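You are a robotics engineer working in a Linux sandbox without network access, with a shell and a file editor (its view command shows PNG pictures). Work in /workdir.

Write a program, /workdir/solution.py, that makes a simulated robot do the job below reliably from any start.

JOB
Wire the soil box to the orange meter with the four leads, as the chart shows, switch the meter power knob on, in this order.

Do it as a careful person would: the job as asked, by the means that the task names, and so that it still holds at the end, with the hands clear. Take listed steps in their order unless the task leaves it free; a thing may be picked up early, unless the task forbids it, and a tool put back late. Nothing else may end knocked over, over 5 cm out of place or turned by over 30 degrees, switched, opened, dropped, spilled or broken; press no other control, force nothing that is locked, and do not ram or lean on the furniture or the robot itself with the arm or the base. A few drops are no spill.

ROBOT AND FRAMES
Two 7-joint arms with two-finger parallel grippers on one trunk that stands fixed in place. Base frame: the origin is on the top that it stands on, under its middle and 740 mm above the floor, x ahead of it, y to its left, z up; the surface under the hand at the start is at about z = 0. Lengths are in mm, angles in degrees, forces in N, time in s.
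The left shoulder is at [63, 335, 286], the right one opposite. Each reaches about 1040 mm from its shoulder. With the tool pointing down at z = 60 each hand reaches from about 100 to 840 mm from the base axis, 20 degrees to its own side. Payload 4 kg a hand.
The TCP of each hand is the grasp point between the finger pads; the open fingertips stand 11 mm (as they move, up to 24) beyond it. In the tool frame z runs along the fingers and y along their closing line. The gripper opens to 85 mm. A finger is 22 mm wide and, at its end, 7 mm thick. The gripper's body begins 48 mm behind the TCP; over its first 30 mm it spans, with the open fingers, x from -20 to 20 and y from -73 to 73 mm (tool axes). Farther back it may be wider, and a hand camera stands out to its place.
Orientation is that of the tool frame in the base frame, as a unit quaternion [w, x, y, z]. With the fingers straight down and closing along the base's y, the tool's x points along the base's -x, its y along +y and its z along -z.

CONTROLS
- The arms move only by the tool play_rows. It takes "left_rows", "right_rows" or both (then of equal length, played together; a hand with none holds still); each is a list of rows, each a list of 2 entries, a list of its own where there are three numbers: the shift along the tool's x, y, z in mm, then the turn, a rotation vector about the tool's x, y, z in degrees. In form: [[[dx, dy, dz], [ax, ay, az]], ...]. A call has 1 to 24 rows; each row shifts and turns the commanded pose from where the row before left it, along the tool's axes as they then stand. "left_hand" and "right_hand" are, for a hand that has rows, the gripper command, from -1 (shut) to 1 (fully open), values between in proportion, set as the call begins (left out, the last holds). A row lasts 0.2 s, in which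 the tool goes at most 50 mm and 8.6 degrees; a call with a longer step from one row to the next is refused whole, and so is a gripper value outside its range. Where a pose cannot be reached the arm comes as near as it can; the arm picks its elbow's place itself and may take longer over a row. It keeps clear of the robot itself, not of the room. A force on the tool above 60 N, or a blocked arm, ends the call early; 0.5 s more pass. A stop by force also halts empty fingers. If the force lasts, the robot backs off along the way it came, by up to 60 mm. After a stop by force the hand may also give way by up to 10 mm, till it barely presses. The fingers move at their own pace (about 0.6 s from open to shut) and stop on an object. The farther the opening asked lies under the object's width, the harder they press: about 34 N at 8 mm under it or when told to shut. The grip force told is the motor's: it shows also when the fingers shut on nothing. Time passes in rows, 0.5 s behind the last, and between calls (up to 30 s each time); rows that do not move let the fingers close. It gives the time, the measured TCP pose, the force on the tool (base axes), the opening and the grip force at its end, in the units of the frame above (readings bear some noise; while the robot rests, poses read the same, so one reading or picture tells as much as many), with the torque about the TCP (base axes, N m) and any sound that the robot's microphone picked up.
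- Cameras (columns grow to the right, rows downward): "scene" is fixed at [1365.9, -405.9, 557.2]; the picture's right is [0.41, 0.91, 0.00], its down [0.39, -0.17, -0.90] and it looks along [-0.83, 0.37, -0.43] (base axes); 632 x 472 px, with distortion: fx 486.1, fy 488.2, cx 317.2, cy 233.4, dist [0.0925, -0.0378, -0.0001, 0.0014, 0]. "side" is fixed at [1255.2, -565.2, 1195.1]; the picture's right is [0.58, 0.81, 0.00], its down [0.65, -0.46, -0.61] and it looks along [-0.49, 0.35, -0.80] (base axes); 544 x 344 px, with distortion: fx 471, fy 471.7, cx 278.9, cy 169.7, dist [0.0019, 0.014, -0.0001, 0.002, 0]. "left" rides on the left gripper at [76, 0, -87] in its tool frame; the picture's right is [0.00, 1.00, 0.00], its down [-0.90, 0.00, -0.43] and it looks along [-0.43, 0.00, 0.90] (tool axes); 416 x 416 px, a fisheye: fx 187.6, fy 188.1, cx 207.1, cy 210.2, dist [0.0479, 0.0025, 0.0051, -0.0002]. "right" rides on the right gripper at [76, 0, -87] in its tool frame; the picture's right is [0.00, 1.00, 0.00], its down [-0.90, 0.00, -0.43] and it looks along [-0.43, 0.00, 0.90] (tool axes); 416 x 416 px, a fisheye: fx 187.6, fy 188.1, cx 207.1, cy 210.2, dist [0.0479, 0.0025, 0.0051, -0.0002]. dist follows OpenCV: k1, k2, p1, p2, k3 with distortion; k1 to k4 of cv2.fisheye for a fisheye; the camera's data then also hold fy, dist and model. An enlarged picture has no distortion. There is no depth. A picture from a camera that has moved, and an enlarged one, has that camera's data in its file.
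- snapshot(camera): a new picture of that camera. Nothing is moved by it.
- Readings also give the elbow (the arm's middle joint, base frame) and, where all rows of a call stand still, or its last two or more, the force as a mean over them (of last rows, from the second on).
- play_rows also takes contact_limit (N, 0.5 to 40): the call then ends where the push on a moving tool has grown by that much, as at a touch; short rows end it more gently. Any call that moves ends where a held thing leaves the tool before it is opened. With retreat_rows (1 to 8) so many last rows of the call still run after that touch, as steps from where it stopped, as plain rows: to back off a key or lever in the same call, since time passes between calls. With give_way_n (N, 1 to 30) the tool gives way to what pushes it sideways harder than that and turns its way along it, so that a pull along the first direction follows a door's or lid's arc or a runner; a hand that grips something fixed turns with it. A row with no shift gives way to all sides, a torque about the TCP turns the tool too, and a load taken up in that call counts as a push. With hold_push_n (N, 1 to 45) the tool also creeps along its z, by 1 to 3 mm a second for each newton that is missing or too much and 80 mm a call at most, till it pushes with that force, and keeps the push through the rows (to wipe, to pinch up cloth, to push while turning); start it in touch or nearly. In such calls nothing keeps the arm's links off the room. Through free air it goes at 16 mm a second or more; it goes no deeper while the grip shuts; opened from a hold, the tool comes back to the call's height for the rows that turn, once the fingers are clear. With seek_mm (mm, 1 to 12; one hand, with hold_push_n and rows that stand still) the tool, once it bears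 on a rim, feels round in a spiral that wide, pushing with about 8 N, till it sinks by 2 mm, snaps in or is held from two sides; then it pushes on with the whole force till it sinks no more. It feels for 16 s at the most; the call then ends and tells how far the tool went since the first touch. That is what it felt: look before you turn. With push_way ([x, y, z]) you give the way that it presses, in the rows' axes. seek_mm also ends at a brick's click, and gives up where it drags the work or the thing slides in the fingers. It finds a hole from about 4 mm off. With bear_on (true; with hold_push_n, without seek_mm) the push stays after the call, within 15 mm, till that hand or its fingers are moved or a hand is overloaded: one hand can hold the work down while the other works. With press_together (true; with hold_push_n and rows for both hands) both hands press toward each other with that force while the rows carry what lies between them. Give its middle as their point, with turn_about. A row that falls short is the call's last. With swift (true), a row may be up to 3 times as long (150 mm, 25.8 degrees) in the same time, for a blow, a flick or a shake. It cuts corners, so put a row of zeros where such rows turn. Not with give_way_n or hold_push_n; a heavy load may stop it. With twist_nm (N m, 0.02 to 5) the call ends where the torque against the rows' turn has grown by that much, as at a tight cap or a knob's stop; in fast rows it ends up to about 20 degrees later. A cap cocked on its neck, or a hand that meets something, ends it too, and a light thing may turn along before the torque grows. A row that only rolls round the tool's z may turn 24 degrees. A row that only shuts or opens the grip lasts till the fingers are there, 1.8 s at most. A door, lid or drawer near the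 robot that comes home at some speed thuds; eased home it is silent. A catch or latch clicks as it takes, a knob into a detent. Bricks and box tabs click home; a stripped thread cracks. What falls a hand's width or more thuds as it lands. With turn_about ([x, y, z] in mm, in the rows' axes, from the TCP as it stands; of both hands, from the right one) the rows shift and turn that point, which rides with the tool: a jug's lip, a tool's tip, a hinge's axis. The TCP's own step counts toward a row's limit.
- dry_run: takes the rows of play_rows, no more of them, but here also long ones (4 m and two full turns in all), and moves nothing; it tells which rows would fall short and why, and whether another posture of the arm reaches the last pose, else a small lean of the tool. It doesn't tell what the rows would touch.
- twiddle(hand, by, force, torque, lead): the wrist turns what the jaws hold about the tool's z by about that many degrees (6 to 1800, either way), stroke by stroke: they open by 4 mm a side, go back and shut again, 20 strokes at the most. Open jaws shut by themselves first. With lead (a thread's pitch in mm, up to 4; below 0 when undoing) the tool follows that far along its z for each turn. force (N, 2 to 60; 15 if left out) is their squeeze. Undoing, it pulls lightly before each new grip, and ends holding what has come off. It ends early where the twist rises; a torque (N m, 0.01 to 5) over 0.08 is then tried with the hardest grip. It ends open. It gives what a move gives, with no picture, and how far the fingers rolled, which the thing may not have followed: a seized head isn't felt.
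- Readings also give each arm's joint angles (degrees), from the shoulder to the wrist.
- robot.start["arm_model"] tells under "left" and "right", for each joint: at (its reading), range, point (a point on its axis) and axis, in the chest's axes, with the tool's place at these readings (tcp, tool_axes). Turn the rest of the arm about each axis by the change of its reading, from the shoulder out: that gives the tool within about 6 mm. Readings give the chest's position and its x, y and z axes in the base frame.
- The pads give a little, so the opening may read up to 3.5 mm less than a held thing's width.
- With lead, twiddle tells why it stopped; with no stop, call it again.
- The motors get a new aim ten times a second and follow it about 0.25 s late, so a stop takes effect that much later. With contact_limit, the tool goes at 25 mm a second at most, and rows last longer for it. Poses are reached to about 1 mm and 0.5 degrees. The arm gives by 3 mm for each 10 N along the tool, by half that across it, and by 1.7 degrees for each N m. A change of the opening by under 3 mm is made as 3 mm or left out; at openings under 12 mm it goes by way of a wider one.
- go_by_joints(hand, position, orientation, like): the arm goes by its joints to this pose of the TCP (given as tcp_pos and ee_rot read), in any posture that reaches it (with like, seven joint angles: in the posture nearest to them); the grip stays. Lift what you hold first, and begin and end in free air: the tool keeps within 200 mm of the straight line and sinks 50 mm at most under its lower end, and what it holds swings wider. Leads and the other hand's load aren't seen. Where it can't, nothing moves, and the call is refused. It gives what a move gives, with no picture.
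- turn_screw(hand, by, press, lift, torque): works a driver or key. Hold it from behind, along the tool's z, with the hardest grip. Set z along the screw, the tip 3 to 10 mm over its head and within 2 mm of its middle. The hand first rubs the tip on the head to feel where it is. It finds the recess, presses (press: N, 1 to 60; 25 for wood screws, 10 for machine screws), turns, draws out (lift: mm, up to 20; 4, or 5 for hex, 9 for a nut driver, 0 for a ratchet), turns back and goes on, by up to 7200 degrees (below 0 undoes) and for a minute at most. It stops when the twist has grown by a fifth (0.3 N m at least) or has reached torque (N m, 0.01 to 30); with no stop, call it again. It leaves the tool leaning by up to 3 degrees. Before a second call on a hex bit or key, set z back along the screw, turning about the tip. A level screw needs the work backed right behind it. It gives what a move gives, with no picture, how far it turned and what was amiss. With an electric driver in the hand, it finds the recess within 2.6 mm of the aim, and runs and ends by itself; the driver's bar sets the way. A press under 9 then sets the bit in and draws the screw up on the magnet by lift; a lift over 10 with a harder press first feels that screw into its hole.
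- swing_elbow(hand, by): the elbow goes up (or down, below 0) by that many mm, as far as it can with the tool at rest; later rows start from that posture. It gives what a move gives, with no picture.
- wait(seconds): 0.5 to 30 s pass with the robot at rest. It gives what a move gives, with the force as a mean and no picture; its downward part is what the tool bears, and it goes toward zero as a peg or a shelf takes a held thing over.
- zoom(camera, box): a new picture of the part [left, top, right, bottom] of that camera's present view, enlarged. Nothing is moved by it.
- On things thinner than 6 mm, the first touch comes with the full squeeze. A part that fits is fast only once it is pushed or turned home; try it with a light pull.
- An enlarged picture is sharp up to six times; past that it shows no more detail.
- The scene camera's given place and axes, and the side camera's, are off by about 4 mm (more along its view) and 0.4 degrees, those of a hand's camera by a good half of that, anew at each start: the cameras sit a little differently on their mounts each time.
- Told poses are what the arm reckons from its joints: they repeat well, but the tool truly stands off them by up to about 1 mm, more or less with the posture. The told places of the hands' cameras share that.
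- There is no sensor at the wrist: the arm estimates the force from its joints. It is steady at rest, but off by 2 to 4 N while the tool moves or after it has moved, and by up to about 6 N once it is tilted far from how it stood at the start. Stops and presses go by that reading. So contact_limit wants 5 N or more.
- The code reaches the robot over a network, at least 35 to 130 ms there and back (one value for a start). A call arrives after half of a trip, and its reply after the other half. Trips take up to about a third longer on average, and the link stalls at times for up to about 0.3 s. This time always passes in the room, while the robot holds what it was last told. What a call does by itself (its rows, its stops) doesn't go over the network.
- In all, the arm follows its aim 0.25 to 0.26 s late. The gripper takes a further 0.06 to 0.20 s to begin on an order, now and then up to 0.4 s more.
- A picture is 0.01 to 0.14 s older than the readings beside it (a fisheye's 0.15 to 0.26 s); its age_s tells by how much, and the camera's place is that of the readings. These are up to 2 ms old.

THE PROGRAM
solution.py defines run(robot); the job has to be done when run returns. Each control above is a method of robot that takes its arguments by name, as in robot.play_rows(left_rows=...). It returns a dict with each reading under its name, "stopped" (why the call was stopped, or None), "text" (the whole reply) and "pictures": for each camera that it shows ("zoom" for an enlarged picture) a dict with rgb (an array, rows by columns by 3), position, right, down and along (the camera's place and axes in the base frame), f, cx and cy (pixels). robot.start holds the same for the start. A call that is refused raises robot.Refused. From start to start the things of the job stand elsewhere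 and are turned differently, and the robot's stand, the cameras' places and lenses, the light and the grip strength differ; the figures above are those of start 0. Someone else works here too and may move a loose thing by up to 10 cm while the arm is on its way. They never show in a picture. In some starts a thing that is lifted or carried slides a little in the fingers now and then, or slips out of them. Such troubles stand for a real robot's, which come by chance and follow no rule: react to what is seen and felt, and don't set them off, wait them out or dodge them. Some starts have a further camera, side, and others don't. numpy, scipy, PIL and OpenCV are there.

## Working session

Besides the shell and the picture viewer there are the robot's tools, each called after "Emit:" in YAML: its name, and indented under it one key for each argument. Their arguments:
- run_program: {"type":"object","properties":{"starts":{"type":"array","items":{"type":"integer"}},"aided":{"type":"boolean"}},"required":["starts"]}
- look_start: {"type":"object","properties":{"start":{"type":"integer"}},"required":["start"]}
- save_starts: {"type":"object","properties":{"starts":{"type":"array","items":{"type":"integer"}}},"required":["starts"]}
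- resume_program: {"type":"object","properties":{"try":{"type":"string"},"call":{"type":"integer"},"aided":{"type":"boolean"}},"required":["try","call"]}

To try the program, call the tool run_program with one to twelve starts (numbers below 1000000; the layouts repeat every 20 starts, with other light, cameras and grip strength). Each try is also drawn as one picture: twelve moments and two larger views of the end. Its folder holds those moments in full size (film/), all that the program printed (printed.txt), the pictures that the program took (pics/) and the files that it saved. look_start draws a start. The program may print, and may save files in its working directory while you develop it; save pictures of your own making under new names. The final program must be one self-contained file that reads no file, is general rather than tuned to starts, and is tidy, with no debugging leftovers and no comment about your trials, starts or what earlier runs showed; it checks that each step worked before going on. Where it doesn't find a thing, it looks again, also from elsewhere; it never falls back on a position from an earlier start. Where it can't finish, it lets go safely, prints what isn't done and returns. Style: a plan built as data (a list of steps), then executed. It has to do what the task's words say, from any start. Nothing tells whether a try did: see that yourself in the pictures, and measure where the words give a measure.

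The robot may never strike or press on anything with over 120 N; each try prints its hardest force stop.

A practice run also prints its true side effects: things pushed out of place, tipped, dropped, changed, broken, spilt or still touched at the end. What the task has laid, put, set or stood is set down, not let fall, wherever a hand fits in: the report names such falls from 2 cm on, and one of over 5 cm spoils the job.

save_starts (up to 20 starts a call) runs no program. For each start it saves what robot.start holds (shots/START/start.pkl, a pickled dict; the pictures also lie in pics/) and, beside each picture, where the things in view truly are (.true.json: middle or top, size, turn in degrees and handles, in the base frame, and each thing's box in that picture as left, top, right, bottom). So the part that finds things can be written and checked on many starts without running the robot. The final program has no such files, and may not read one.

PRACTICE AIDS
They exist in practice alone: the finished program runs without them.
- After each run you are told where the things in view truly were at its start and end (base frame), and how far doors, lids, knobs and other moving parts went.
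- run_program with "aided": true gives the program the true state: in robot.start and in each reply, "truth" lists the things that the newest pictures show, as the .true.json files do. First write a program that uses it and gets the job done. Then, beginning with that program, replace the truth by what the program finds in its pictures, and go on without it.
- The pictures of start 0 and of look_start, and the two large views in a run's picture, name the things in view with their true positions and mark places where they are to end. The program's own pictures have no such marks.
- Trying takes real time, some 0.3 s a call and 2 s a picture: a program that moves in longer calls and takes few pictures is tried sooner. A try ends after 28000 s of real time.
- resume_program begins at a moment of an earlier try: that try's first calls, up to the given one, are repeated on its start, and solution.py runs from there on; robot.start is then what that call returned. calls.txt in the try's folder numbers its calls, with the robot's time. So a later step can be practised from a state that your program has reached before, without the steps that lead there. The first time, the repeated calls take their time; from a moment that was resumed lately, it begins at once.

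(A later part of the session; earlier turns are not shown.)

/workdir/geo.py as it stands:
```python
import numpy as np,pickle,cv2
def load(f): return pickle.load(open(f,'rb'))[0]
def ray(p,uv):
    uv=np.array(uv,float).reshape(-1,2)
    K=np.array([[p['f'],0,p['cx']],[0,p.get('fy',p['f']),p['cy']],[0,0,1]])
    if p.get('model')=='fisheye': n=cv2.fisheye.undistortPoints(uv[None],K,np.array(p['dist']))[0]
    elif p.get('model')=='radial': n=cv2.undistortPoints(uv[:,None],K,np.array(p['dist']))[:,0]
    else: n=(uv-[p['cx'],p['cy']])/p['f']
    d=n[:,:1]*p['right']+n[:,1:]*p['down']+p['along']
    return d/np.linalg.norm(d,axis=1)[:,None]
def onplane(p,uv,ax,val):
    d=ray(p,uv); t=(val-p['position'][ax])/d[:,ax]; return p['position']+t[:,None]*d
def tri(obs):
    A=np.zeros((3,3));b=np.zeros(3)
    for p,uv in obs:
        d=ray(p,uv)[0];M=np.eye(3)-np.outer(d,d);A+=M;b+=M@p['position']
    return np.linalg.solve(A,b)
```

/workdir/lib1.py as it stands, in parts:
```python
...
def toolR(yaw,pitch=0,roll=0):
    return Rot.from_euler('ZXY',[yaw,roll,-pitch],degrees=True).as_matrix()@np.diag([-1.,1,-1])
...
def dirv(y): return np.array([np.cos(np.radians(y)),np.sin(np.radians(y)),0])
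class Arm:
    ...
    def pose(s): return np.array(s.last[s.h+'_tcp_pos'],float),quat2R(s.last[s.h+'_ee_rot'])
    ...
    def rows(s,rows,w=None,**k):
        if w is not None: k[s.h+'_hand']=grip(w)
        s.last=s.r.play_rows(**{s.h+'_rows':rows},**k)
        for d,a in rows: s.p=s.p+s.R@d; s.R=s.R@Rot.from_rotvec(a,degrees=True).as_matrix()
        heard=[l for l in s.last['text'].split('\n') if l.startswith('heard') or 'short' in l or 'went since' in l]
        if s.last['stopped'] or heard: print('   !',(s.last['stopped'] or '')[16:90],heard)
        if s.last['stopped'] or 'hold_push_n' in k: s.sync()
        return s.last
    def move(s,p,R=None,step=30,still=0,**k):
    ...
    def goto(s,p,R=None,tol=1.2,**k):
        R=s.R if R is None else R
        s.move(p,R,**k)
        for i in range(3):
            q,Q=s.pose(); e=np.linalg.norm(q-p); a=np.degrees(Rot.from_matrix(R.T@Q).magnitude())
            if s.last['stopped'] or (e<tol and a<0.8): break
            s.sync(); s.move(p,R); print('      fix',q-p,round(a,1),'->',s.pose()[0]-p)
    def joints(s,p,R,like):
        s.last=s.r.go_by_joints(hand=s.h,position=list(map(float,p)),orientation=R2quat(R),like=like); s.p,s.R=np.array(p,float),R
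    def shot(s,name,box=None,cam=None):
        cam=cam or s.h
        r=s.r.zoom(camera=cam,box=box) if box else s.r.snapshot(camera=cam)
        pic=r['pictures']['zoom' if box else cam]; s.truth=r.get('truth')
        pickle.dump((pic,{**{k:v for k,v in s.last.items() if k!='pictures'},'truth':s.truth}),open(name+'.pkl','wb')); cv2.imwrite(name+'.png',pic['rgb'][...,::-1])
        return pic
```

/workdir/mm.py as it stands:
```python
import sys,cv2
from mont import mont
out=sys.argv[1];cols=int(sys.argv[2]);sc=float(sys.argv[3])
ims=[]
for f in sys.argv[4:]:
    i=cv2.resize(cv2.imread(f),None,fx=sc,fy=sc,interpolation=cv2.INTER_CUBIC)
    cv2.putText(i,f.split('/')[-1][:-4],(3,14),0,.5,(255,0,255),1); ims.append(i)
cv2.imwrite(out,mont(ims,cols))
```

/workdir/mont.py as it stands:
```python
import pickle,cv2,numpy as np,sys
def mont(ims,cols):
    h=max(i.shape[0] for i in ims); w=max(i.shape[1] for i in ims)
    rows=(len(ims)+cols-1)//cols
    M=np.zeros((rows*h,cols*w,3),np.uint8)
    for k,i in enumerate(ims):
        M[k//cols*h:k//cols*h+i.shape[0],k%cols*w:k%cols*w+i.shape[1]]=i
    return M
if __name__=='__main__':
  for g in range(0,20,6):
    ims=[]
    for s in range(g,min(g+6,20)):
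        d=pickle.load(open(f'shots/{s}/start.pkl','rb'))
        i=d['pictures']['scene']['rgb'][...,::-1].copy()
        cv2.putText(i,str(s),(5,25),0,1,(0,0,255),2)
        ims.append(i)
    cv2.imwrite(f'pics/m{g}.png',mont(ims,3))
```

View /workdir/pics/a.png

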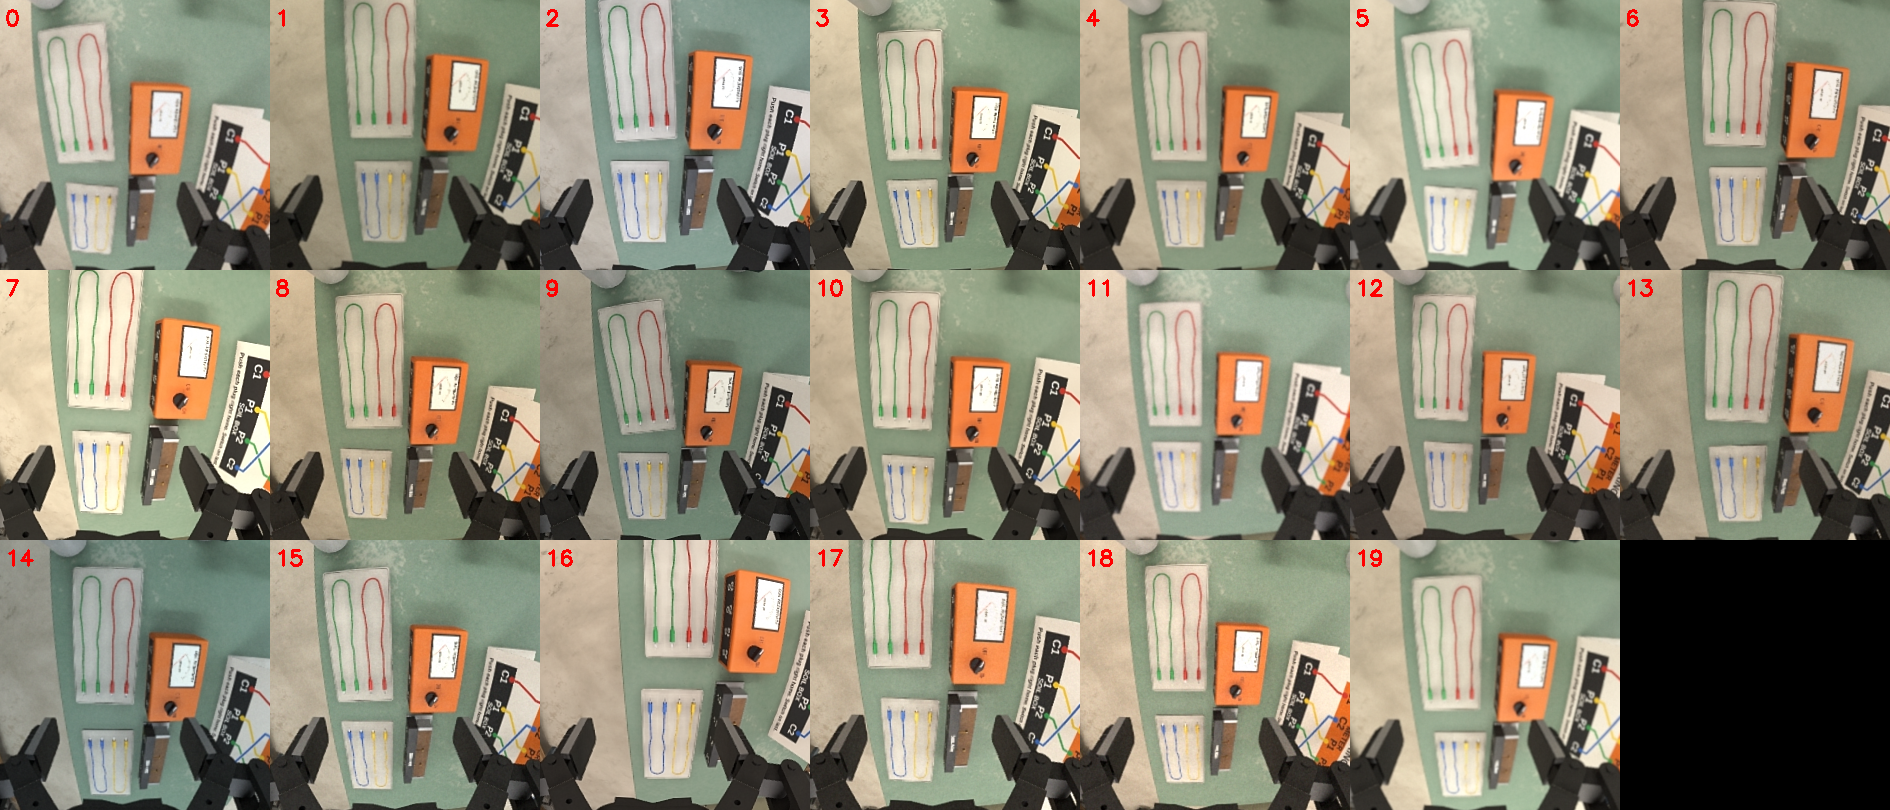

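View /workdir/pics/b.png

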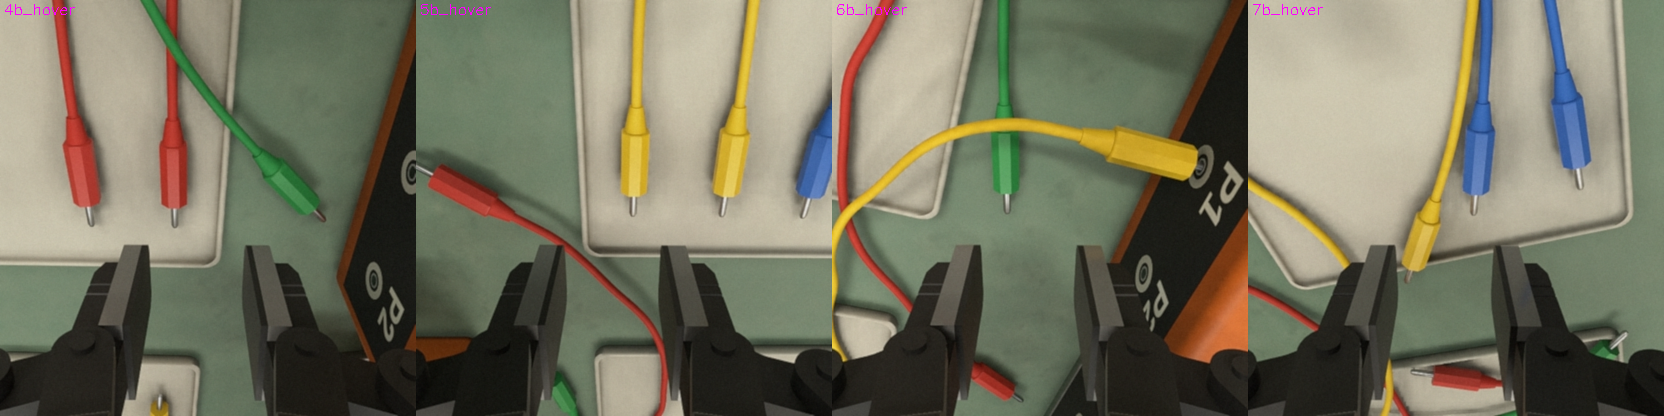

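```bash
cd /workdir; cat lib1.py > solution.py; cat >> solution.py <<'E'
def run(robot):
    b=Arm(robot,'right'); l=Arm(robot,'left')
    c0=robot.start['pictures']['right']; p0,R0=b.pose()
    off=R0.T@(c0['position']-p0); ax=R0.T@np.array([c0['right'],c0['down'],c0['along']]).T
    def box(P,pad=0):
        p,R=b.pose(); v=(np.array(P,float)-p-R@off)@(R@ax)
        uv=cv2.fisheye.projectPoints(v[None],np.zeros(3),np.zeros(3),np.array([[c0['f'],0,c0['cx']],[0,c0['fy'],c0['cy']],[0,0,1]]),np.array(c0['dist']))[0][0]
        return [int(x) for x in (*np.floor(uv.min(0)-pad),*np.ceil(uv.max(0)+pad))]
    def cube(c,r): return [np.array(c)+np.array(r)*[i,j,k] for i in(-1,1) for j in(-1,1) for k in(-1,1)]
    b.joints([470,-240,220],toolR(75),[50,28,57,110,-42,50,-80])
    b.goto([560,-230,260],toolR(90,55),still=1,tol=3); b.shot('chart_s'); b.shot('chart',box([[280,100,60],[820,100,60],[280,200,240],[820,200,240]]))
    l.goto([420,20,200],toolR(90,-10),w=0,tol=3)
    b.goto([560,-270,200],toolR(90,30),still=1,tol=3); b.shot('over')
    b.shot('over_m',box(cube([410,-130,40],[130,30,30]))); b.shot('over_b',box(cube([710,-130,40],[150,30,30]))); b.shot('over_p',box(cube([560,-250,10],[170,110,0])))
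    for y,p in [(180,[560,-245,150]),(90,[560,-245,150]),(0,[560,-245,150]),(0,[660,-245,150])]:
        b.goto(p,toolR(y),still=1,tol=3); b.shot(f'cal{y}_{p[0]}');T=b.truth; b.shot(f'calz{y}_{p[0]}',box(cube([560,-245,10],[140,100,0])))
    t=max([t for t in robot.start['truth'] if t['name']=='green plug'],key=lambda t:t['centre'][1]); c=np.array(t['centre'],float); yaw=t['yaw']+90
    R=toolR(yaw,4)
    for i,s in enumerate((-40,40)):
        b.goto(c+[0,0,205]+s*dirv(yaw+90)-R@off,R,still=1,tol=3); b.shot(f'hov{i}',box(cube(c,[45,45,0])))
    g=c-3*dirv(yaw)
    b.goto(g-R[:,2]*36,R,w=22); b.shot('pre',[150,190,270,310]); b.move(g-R[:,2]*15,R,step=3,contact_limit=6); b.move(b.p+[0,0,.8]); b.rows([Z],w=0);b.shot('grip',[160,200,256,296])
    b.move(b.p+[0,0,50],step=20); b.move([485,-175,75],toolR(90,4),step=25);b.move([485,-168,60],step=25,still=1); b.shot('front',[160,200,256,296]); print(b.last['right_width'])
    b.move([500,-200,35]); b.rows([Z],w=22); b.move([500,-200,150]); b.goto([470,-10,160],toolR(90,4),w=40,still=1) if 0 else None
    b.goto([470,-120,160],toolR(150,0),w=40,still=1);b.shot('knob',box(cube([470,-78,100],[45,45,10])))
    b.goto([560,-270,200],toolR(90,30),w=85,still=1,tol=3); b.shot('over2'); b.shot('over2_p',box(cube([560,-250,10],[170,110,0])))
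E
```

```text
(no output)
```

Emit:
run_program:
  starts: [4,7,9,11,14]
  aided: true

```text
start 4: the program ran to its end; ended at 55 s after 44 calls; force stops 0; side effects: none; picture: runs/008_start4/film.png
truly, at the start (base frame, mm): red lead middle [314.0, -215.0, 6.0]; red plug middle [476.0, -232.0, 10.0], turned -89.0 degrees; red plug middle [476.0, -192.0, 10.0], turned -89.0 degrees; yellow lead middle [818.0, -210.0, 6.0]; yellow plug middle [655.0, -230.0, 10.0], turned 90.0 degrees; yellow plug middle [655.0, -190.0, 10.0], turned 90.0 degrees; green lead middle [315.0, -295.0, 6.0]; green plug middle [478.0, -312.0, 10.0], turned -89.0 degrees; green plug middle [477.0, -272.0, 10.0], turned -89.0 degrees; blue lead middle [817.0, -290.0, 6.0]; blue plug middle [655.0, -310.0, 10.0], turned 90.0 degrees; blue plug middle [655.0, -270.0, 10.0], turned 90.0 degrees; meter power knob middle [470.0, -78.0, 97.0], turned to 0.0 degrees (shut 0.0, open 120.0); wiring chart middle [571.0, 204.0, 133.0], turned 3.0 degrees; resistivity meter middle [410.0, -65.0, 44.0], turned 0.0 degrees; left lead tray middle [344.0, -255.0, 4.0], turned 1.0 degrees
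truly, at the end (base frame, mm): red lead middle [305.0, -214.0, 6.0]; red plug middle [466.0, -226.0, 10.0], turned -88.0 degrees; red plug middle [469.0, -194.0, 10.0], turned -90.0 degrees; yellow lead middle [818.0, -210.0, 6.0]; yellow plug middle [655.0, -230.0, 10.0], turned 90.0 degrees; yellow plug middle [655.0, -190.0, 10.0], turned 90.0 degrees; green lead middle [352.0, -283.0, 8.0]; green plug middle [494.0, -314.0, 10.0], turned -76.0 degrees; green plug middle [508.0, -199.0, 11.0], turned -40.0 degrees; blue lead middle [817.0, -290.0, 6.0]; blue plug middle [655.0, -310.0, 10.0], turned 90.0 degrees; blue plug middle [655.0, -270.0, 10.0], turned 90.0 degrees; meter power knob middle [470.0, -78.0, 97.0], turned to 0.0 degrees (shut 0.0, open 120.0); resistivity meter middle [410.0, -65.0, 44.0], turned 0.0 degrees; wiring chart middle [571.0, 204.0, 133.0], turned 3.0 degrees; soil box middle [710.0, -85.0, 35.0], turned 0.0 degrees
truly, parts that move: meter power knob turns from 0 (shut) to 120 (open) degrees: 0 at the start, 0 to 0 on the way, 0 at the end
   !  (right hand): the force on the tool changed by as much as was asked; the  []
12.0

start 7: the program ran to its end; ended at 57 s after 44 calls; force stops 0; side effects: none; picture: runs/008_start7/film.png
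truly, at the start (base frame, mm): red lead middle [310.0, -206.0, 6.0]; red plug middle [471.0, -236.0, 10.0], turned -94.0 degrees; red plug middle [474.0, -196.0, 10.0], turned -94.0 degrees; yellow lead middle [808.0, -226.0, 6.0]; yellow plug middle [645.0, -238.0, 10.0], turned 87.0 degrees; yellow plug middle [647.0, -198.0, 10.0], turned 87.0 degrees; green lead middle [305.0, -286.0, 6.0]; green plug middle [466.0, -316.0, 10.0], turned -94.0 degrees; green plug middle [468.0, -276.0, 10.0], turned -94.0 degrees; blue lead middle [804.0, -305.0, 6.0]; blue plug middle [641.0, -318.0, 10.0], turned 87.0 degrees; blue plug middle [643.0, -278.0, 10.0], turned 87.0 degrees; meter power knob middle [466.0, -74.0, 97.0], turned to 0.0 degrees (shut 0.0, open 120.0); resistivity meter middle [406.0, -60.0, 44.0], turned -1.0 degrees; left lead tray middle [337.0, -248.0, 4.0], turned -4.0 degrees; wiring chart middle [532.0, 201.0, 133.0], turned 0.0 degrees
truly, at the end (base frame, mm): red lead middle [304.0, -206.0, 6.0]; red plug middle [464.0, -233.0, 10.0], turned -93.0 degrees; red plug middle [469.0, -197.0, 10.0], turned -93.0 degrees; yellow lead middle [808.0, -226.0, 6.0]; yellow plug middle [645.0, -238.0, 10.0], turned 87.0 degrees; yellow plug middle [647.0, -198.0, 10.0], turned 87.0 degrees; green lead middle [350.0, -276.0, 8.0]; green plug middle [484.0, -320.0, 10.0], turned -79.0 degrees; green plug middle [510.0, -203.0, 12.0], turned -39.0 degrees; blue lead middle [804.0, -305.0, 6.0]; blue plug middle [641.0, -318.0, 10.0], turned 87.0 degrees; blue plug middle [643.0, -278.0, 10.0], turned 87.0 degrees; meter power knob middle [466.0, -74.0, 97.0], turned to 0.0 degrees (shut 0.0, open 120.0); resistivity meter middle [406.0, -60.0,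 44.0], turned -1.0 degrees; wiring chart middle [532.0, 201.0, 133.0], turned 0.0 degrees; soil box middle [706.0, -82.0, 35.0], turned -1.0 degrees
truly, parts that move: meter power knob turns from 0 (shut) to 120 (open) degrees: 0 at the start, 0 to 0 on the way, 0 at the end
   !  (right hand): the force on the tool changed by as much as was asked; the  []
12.0

start 9: the program ran to its end; ended at 54 s after 44 calls; force stops 0; side effects: none; picture: runs/008_start9/film.png
truly, at the start (base frame, mm): red lead middle [300.0, -218.0, 6.0]; red plug middle [463.0, -218.0, 10.0], turned -83.0 degrees; red plug middle [459.0, -178.0, 10.0], turned -83.0 degrees; yellow lead middle [811.0, -212.0, 6.0]; yellow plug middle [649.0, -233.0, 10.0], turned 90.0 degrees; yellow plug middle [648.0, -193.0, 10.0], turned 90.0 degrees; green lead middle [309.0, -297.0, 6.0]; green plug middle [473.0, -297.0, 10.0], turned -83.0 degrees; green plug middle [468.0, -257.0, 10.0], turned -83.0 degrees; blue lead middle [811.0, -292.0, 6.0]; blue plug middle [649.0, -313.0, 10.0], turned 90.0 degrees; blue plug middle [649.0, -273.0, 10.0], turned 90.0 degrees; meter power knob middle [470.0, -78.0, 97.0], turned to 0.0 degrees (shut 0.0, open 120.0); wiring chart middle [531.0, 205.0, 133.0], turned 0.0 degrees; resistivity meter middle [410.0, -65.0, 44.0], turned 0.0 degrees; left lead tray middle [334.0, -254.0, 4.0], turned 7.0 degrees
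truly, at the end (base frame, mm): red lead middle [297.0, -218.0, 6.0]; red plug middle [457.0, -214.0, 10.0], turned -78.0 degrees; red plug middle [459.0, -178.0, 10.0], turned -83.0 degrees; yellow lead middle [811.0, -212.0, 6.0]; yellow plug middle [649.0, -233.0, 10.0], turned 90.0 degrees; yellow plug middle [648.0, -193.0, 10.0], turned 90.0 degrees; green lead middle [352.0, -286.0, 7.0]; green plug middle [501.0, -298.0, 10.0], turned -70.0 degrees; green plug middle [498.0, -195.0, 10.0], turned -36.0 degrees; blue lead middle [811.0, -292.0, 6.0]; blue plug middle [649.0, -313.0, 10.0], turned 90.0 degrees; blue plug middle [649.0, -273.0, 10.0], turned 90.0 degrees; meter power knob middle [470.0, -78.0, 97.0], turned to 0.0 degrees (shut 0.0, open 120.0); resistivity meter middle [410.0, -65.0, 44.0], turned 0.0 degrees; wiring chart middle [531.0, 205.0, 133.0], turned 0.0 degrees; soil box middle [710.0, -85.0, 35.0], turned 0.0 degrees
truly, parts that move: meter power knob turns from 0 (shut) to 120 (open) degrees: 0 at the start, 0 to 0 on the way, 0 at the end
   !  (right hand): the force on the tool changed by as much as was asked; the  []
12.0

start 11: the program ran to its end; ended at 56 s after 44 calls; force stops 0; side effects: none; picture: runs/008_start11/film.png
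truly, at the start (base frame, mm): red lead middle [315.0, -215.0, 6.0]; red plug middle [478.0, -234.0, 10.0], turned -90.0 degrees; red plug middle [478.0, -195.0, 10.0], turned -90.0 degrees; yellow lead middle [805.0, -215.0, 6.0]; yellow plug middle [642.0, -236.0, 10.0], turned 90.0 degrees; yellow plug middle [642.0, -195.0, 10.0], turned 90.0 degrees; green lead middle [315.0, -295.0, 6.0]; green plug middle [478.0, -314.0, 10.0], turned -90.0 degrees; green plug middle [478.0, -275.0, 10.0], turned -90.0 degrees; blue lead middle [805.0, -295.0, 6.0]; blue plug middle [642.0, -316.0, 10.0], turned 90.0 degrees; blue plug middle [642.0, -275.0, 10.0], turned 90.0 degrees; meter power knob middle [470.0, -78.0, 97.0], turned to 0.0 degrees (shut 0.0, open 120.0); wiring chart middle [529.0, 205.0, 133.0], turned 0.0 degrees; resistivity meter middle [410.0, -65.0, 44.0], turned 0.0 degrees
truly, at the end (base frame, mm): red lead middle [313.0, -214.0, 6.0]; red plug middle [471.0, -230.0, 10.0], turned -86.0 degrees; red plug middle [479.0, -197.0, 10.0], turned -90.0 degrees; yellow lead middle [805.0, -215.0, 6.0]; yellow plug middle [642.0, -236.0, 10.0], turned 90.0 degrees; yellow plug middle [642.0, -195.0, 10.0], turned 90.0 degrees; green lead middle [346.0, -280.0, 8.0]; green plug middle [494.0, -316.0, 10.0], turned -77.0 degrees; green plug middle [514.0, -213.0, 13.0], turned -68.0 degrees; blue lead middle [805.0, -295.0, 6.0]; blue plug middle [642.0, -316.0, 10.0], turned 90.0 degrees; blue plug middle [642.0, -275.0, 10.0], turned 90.0 degrees; meter power knob middle [470.0, -78.0, 97.0], turned to 0.0 degrees (shut 0.0, open 120.0); resistivity meter middle [410.0, -65.0, 44.0], turned 0.0 degrees; wiring chart middle [529.0, 205.0, 133.0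], turned 0.0 degrees; soil box middle [710.0, -86.0, 35.0], turned 0.0 degrees
truly, parts that move: meter power knob turns from 0 (shut) to 120 (open) degrees: 0 at the start, 0 to 0 on the way, 0 at the end
   !  (right hand): the force on the tool changed by as much as was asked; the  []
11.6

start 14: the program ran to its end; ended at 55 s after 44 calls; force stops 0; side effects: none; picture: runs/008_start14/film.png
truly, at the start (base frame, mm): red lead middle [295.0, -199.0, 6.0]; red plug middle [457.0, -225.0, 10.0], turned -92.0 degrees; red plug middle [459.0, -185.0, 10.0], turned -92.0 degrees; yellow lead middle [819.0, -200.0, 6.0]; yellow plug middle [656.0, -221.0, 10.0], turned 90.0 degrees; yellow plug middle [656.0, -181.0, 10.0], turned 90.0 degrees; green lead middle [292.0, -279.0, 6.0]; green plug middle [454.0, -305.0, 10.0], turned -92.0 degrees; green plug middle [456.0, -265.0, 10.0], turned -92.0 degrees; blue lead middle [819.0, -280.0, 6.0]; blue plug middle [657.0, -301.0, 10.0], turned 90.0 degrees; blue plug middle [656.0, -261.0, 10.0], turned 90.0 degrees; meter power knob middle [470.0, -78.0, 97.0], turned to 0.0 degrees (shut 0.0, open 120.0); resistivity meter middle [410.0, -65.0, 44.0], turned 0.0 degrees; left lead tray middle [323.0, -240.0, 4.0], turned -2.0 degrees; wiring chart middle [563.0, 209.0, 133.0], turned 0.0 degrees
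truly, at the end (base frame, mm): red lead middle [293.0, -199.0, 6.0]; red plug middle [452.0, -221.0, 10.0], turned -88.0 degrees; red plug middle [458.0, -186.0, 10.0], turned -92.0 degrees; yellow lead middle [819.0, -200.0, 6.0]; yellow plug middle [656.0, -221.0, 10.0], turned 90.0 degrees; yellow plug middle [656.0, -181.0, 10.0], turned 90.0 degrees; green lead middle [343.0, -268.0, 7.0]; green plug middle [477.0, -309.0, 10.0], turned -78.0 degrees; green plug middle [497.0, -194.0, 10.0], turned -32.0 degrees; blue lead middle [819.0, -280.0, 6.0]; blue plug middle [657.0, -301.0, 10.0], turned 90.0 degrees; blue plug middle [656.0, -261.0, 10.0], turned 90.0 degrees; meter power knob middle [470.0, -78.0, 97.0], turned to 0.0 degrees (shut 0.0, open 120.0); resistivity meter middle [410.0, -65.0, 44.0], turned 0.0 degrees; wiring chart middle [563.0, 209.0, 133.0], turned 0.0 degrees; soil box middle [710.0, -85.0, 35.0], turned 0.0 degrees
truly, parts that move: meter power knob turns from 0 (shut) to 120 (open) degrees: 0 at the start, 0 to 0 on the way, 0 at the end
   !  (right hand): the force on the tool changed by as much as was asked; the  []
12.0
```

```bash
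cd /workdir; R=$(ls -d runs/*start11 | tail -1); python3 mm.py pics/a.png 5 .9 $R/{chart_s,chart,over,over_m,over_b,over_p,cal180_560,calz180_560,calz0_660,hov0,hov1,pre,front,knob,over2_p}.png
```

```text
(no output)
```

View /workdir/pics/a.png

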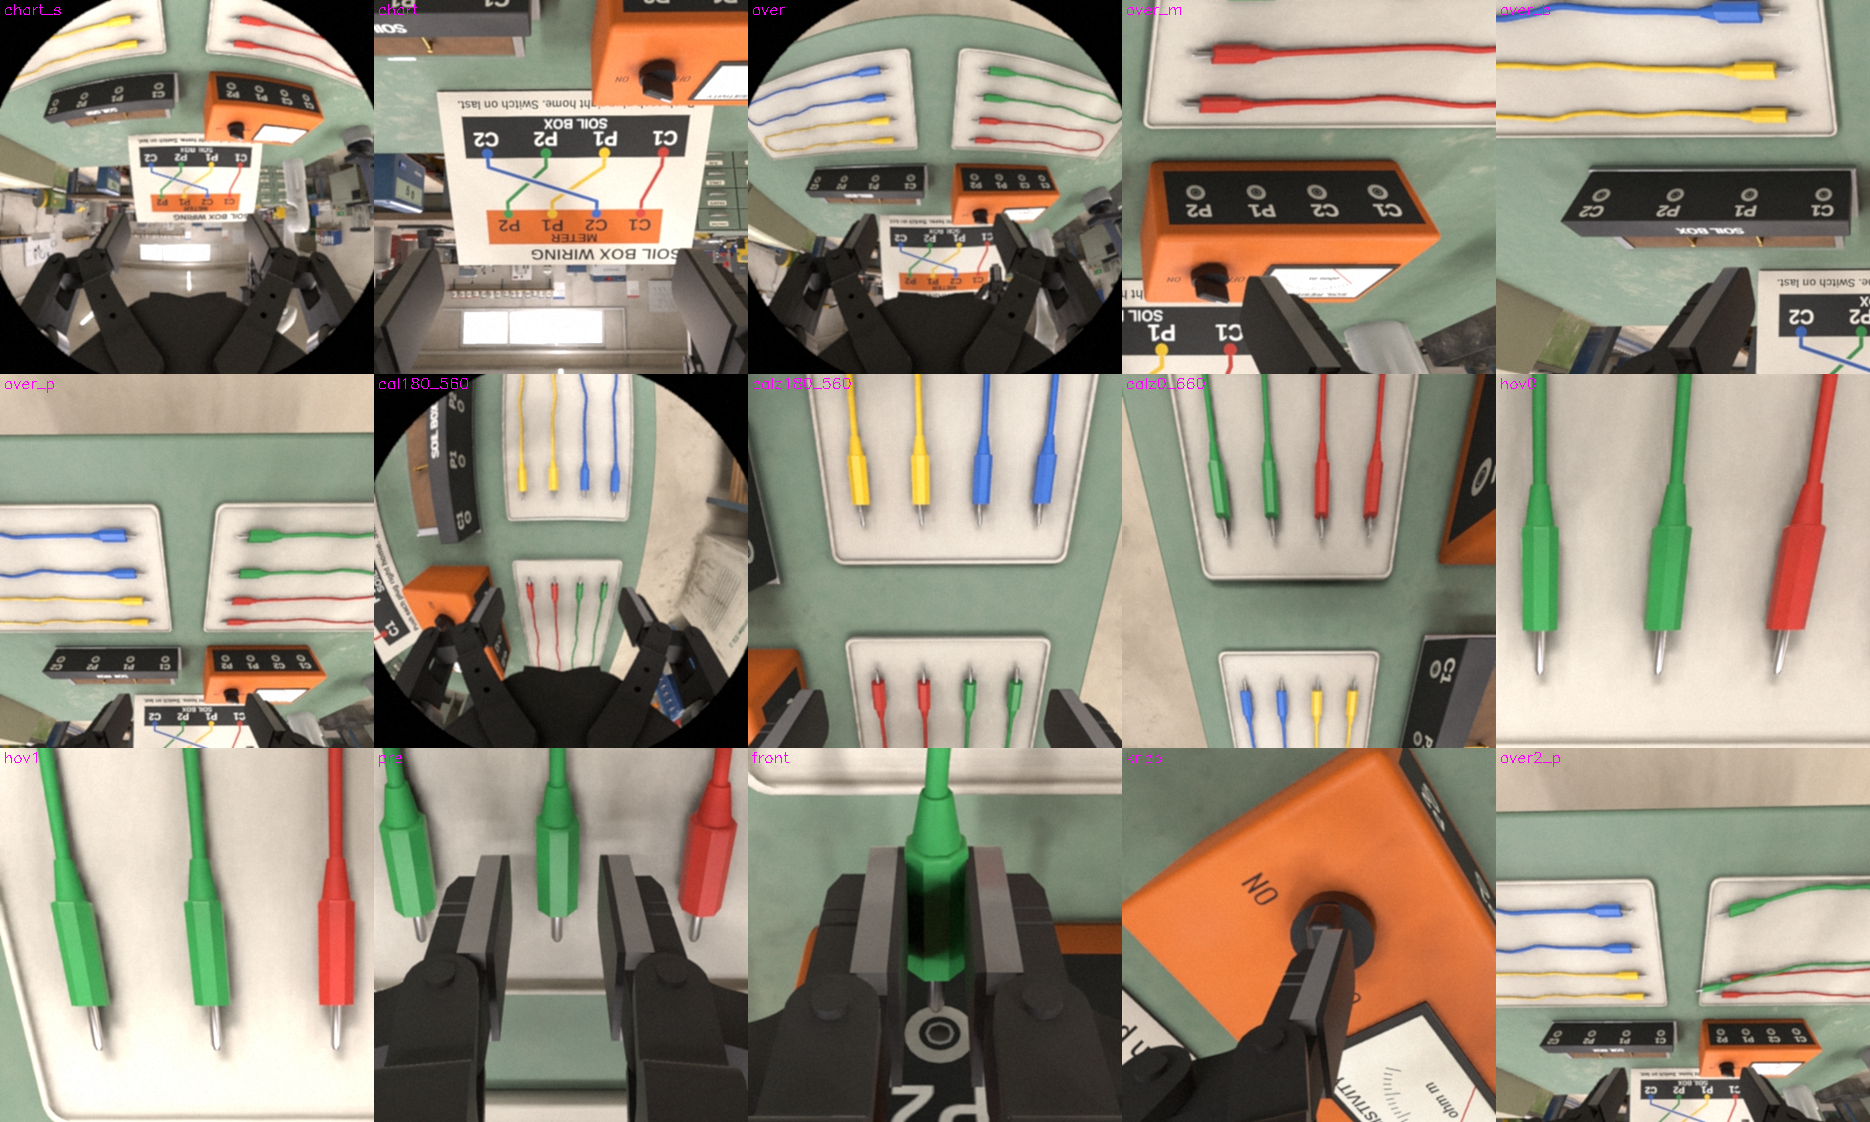

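```bash
cd /workdir; python3 - <<'E'
import pickle,cv2,numpy as np,glob
from geo import *
def proj(p,P):
    v=(np.array(P,float)-p['position'])@np.array([p['right'],p['down'],p['along']]).T
    return v[:,:2]/v[:,2:]*p['f']+[p['cx'],p['cy']]
for R in sorted(glob.glob('runs/008*')):
    p,r=pickle.load(open(R+'/over_p.pkl','rb'))
    T=pickle.load(open(R+'/over.pkl','rb'))[1]['truth']
    hsv=cv2.cvtColor(cv2.GaussianBlur(p['rgb'],(3,3),0).astype(np.float32)/255,cv2.COLOR_RGB2HSV)
    S={t['name'][:3]:t['centre'] for t in T if 'plug' in t['name']}
    S.update(table=[560,-250,0],tray=[700,-255,3],mtop=[500,-110,87],mfront=[410,-130,8],floor=[560,-420,0],panel=[410,-130,45])
    o=[]
    for k,c in S.items():
        u,v=proj(p,[c])[0].round().astype(int)
        if 0<=v<416: h=hsv[v,u]; o.append(f'{k} {h[0]:.0f},{h[1]:.2f},{h[2]:.2f}')
    print(' | '.join(o))
E
```

```text
red 5,0.65,0.85 | yel 48,0.63,1.00 | gre 131,0.54,0.66 | blu 221,0.54,0.95 | table 109,0.12,0.66 | tray 31,0.10,0.99 | mtop 22,0.59,1.00 | mfront 21,0.75,0.37 | panel 48,0.14,0.14
red 3,0.64,0.57 | yel 49,0.75,0.69 | gre 138,0.61,0.43 | blu 220,0.73,0.60 | table 150,0.20,0.50 | tray 219,0.42,0.69 | mtop 21,0.57,0.77 | mfront 23,0.75,0.22 | panel 180,0.10,0.08
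red 5,0.71,0.70 | yel 45,0.68,0.88 | gre 128,0.55,0.53 | blu 220,0.49,0.72 | table 98,0.18,0.54 | tray 40,0.14,0.82 | mtop 21,0.70,0.88 | mfront 22,0.79,0.30 | panel 36,0.20,0.10
red 7,0.72,0.84 | yel 50,0.68,0.99 | gre 129,0.57,0.64 | blu 219,0.49,0.90 | table 96,0.18,0.65 | tray 41,0.15,0.97 | mtop 23,0.66,1.00 | mfront 26,0.73,0.31 | panel 43,0.20,0.14
red 4,0.69,0.58 | yel 46,0.77,0.72 | gre 131,0.55,0.45 | blu 219,0.66,0.57 | table 123,0.15,0.51 | tray 47,0.07,0.74 | mtop 19,0.61,0.82 | mfront 32,0.49,0.22 | panel 60,0.08,0.09
```

```bash
cd /workdir; ls; cat lib1.py; cat geo.py; cat mm.py; ls runs; nproc; python3 -c "import cv2,scipy,numpy;print(cv2.__version__,scipy.__version__,numpy.__version__)"
```

```text
geo.py
k2.py
kin.py
lib0.py
lib1.py
mm.py
mont.py
pics
runs
shots
solution.py
start0
import numpy as np, cv2, time, pickle
from scipy.spatial.transform import Rotation as Rot
np.set_printoptions(precision=1,suppress=True,linewidth=200)
Z=[[0,0,0],[0,0,0]]
def quat2R(q): return Rot.from_quat([q[1],q[2],q[3],q[0]]).as_matrix()
def R2quat(R):
    q=Rot.from_matrix(R).as_quat(); return [float(q[3]),float(q[0]),float(q[1]),float(q[2])]
def toolR(yaw,pitch=0,roll=0):
    return Rot.from_euler('ZXY',[yaw,roll,-pitch],degrees=True).as_matrix()@np.diag([-1.,1,-1])
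def grip(w): return max(-1,min(1,2*w/85-1))
def dirv(y): return np.array([np.cos(np.radians(y)),np.sin(np.radians(y)),0])
class Arm:
    def __init__(s,robot,h): s.r=robot; s.h=h; s.last=robot.start; s.sync()
    def pose(s): return np.array(s.last[s.h+'_tcp_pos'],float),quat2R(s.last[s.h+'_ee_rot'])
    def sync(s): s.p,s.R=s.pose()
    def rows(s,rows,w=None,**k):
        if w is not None: k[s.h+'_hand']=grip(w)
        s.last=s.r.play_rows(**{s.h+'_rows':rows},**k)
        for d,a in rows: s.p=s.p+s.R@d; s.R=s.R@Rot.from_rotvec(a,degrees=True).as_matrix()
        heard=[l for l in s.last['text'].split('\n') if l.startswith('heard') or 'short' in l or 'went since' in l]
        if s.last['stopped'] or heard: print('   !',(s.last['stopped'] or '')[16:90],heard)
        if s.last['stopped'] or 'hold_push_n' in k: s.sync()
        return s.last
    def move(s,p,R=None,step=30,still=0,**k):
        R=s.R if R is None else R; p=np.array(p,float); p0,R0=s.p,s.R
        rv=Rot.from_matrix(R0.T@R).as_rotvec()
        n=int(max(1,np.ceil(np.linalg.norm(p-p0)/step),np.ceil(np.degrees(np.linalg.norm(rv))/8)))
        rows=[];Rc=R0
        for i in range(n):
            rows.append([(Rc.T@(p-p0)/n).tolist(),np.degrees(rv/n).tolist()]); Rc=Rc@Rot.from_rotvec(rv/n).as_matrix()
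        rows+=[Z]*still
        for i in range(0,len(rows),24):
            s.rows(rows[i:i+24],**k)
            if s.last['stopped']: break
        q,Q=s.pose()
        return s.last
    def goto(s,p,R=None,tol=1.2,**k):
        R=s.R if R is None else R
        s.move(p,R,**k)
        for i in range(3):
            q,Q=s.pose(); e=np.linalg.norm(q-p); a=np.degrees(Rot.from_matrix(R.T@Q).magnitude())
            if s.last['stopped'] or (e<tol and a<0.8): break
            s.sync(); s.move(p,R); print('      fix',q-p,round(a,1),'->',s.pose()[0]-p)
    def joints(s,p,R,like):
        s.last=s.r.go_by_joints(hand=s.h,position=list(map(float,p)),orientation=R2quat(R),like=like); s.p,s.R=np.array(p,float),R
    def shot(s,name,box=None,cam=None):
        cam=cam or s.h
        r=s.r.zoom(camera=cam,box=box) if box else s.r.snapshot(camera=cam)
        pic=r['pictures']['zoom' if box else cam]; s.truth=r.get('truth')
        pickle.dump((pic,{**{k:v for k,v in s.last.items() if k!='pictures'},'truth':s.truth}),open(name+'.pkl','wb')); cv2.imwrite(name+'.png',pic['rgb'][...,::-1])
        return pic
import numpy as np,pickle,cv2
def load(f): return pickle.load(open(f,'rb'))[0]
def ray(p,uv):
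    uv=np.array(uv,float).reshape(-1,2)
    K=np.array([[p['f'],0,p['cx']],[0,p.get('fy',p['f']),p['cy']],[0,0,1]])
    if p.get('model')=='fisheye': n=cv2.fisheye.undistortPoints(uv[None],K,np.array(p['dist']))[0]
    elif p.get('model')=='radial': n=cv2.undistortPoints(uv[:,None],K,np.array(p['dist']))[:,0]
    else: n=(uv-[p['cx'],p['cy']])/p['f']
    d=n[:,:1]*p['right']+n[:,1:]*p['down']+p['along']
    return d/np.linalg.norm(d,axis=1)[:,None]
def onplane(p,uv,ax,val):
    d=ray(p,uv); t=(val-p['position'][ax])/d[:,ax]; return p['position']+t[:,None]*d
def tri(obs):
    A=np.zeros((3,3));b=np.zeros(3)
    for p,uv in obs:
        d=ray(p,uv)[0];M=np.eye(3)-np.outer(d,d);A+=M;b+=M@p['position']
    return np.linalg.solve(A,b)
import sys,cv2
from mont import mont
out=sys.argv[1];cols=int(sys.argv[2]);sc=float(sys.argv[3])
ims=[]
for f in sys.argv[4:]:
    i=cv2.resize(cv2.imread(f),None,fx=sc,fy=sc,interpolation=cv2.INTER_CUBIC)
    cv2.putText(i,f.split('/')[-1][:-4],(3,14),0,.5,(255,0,255),1); ims.append(i)
cv2.imwrite(out,mont(ims,cols))
002_start0
003_start0
004_start0
005_start1
005_start2
005_start3
006_start1
007_start1
008_start11
008_start14
008_start4
008_start7
008_start9
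2
4.12.0 1.16.1 2.3.5
```

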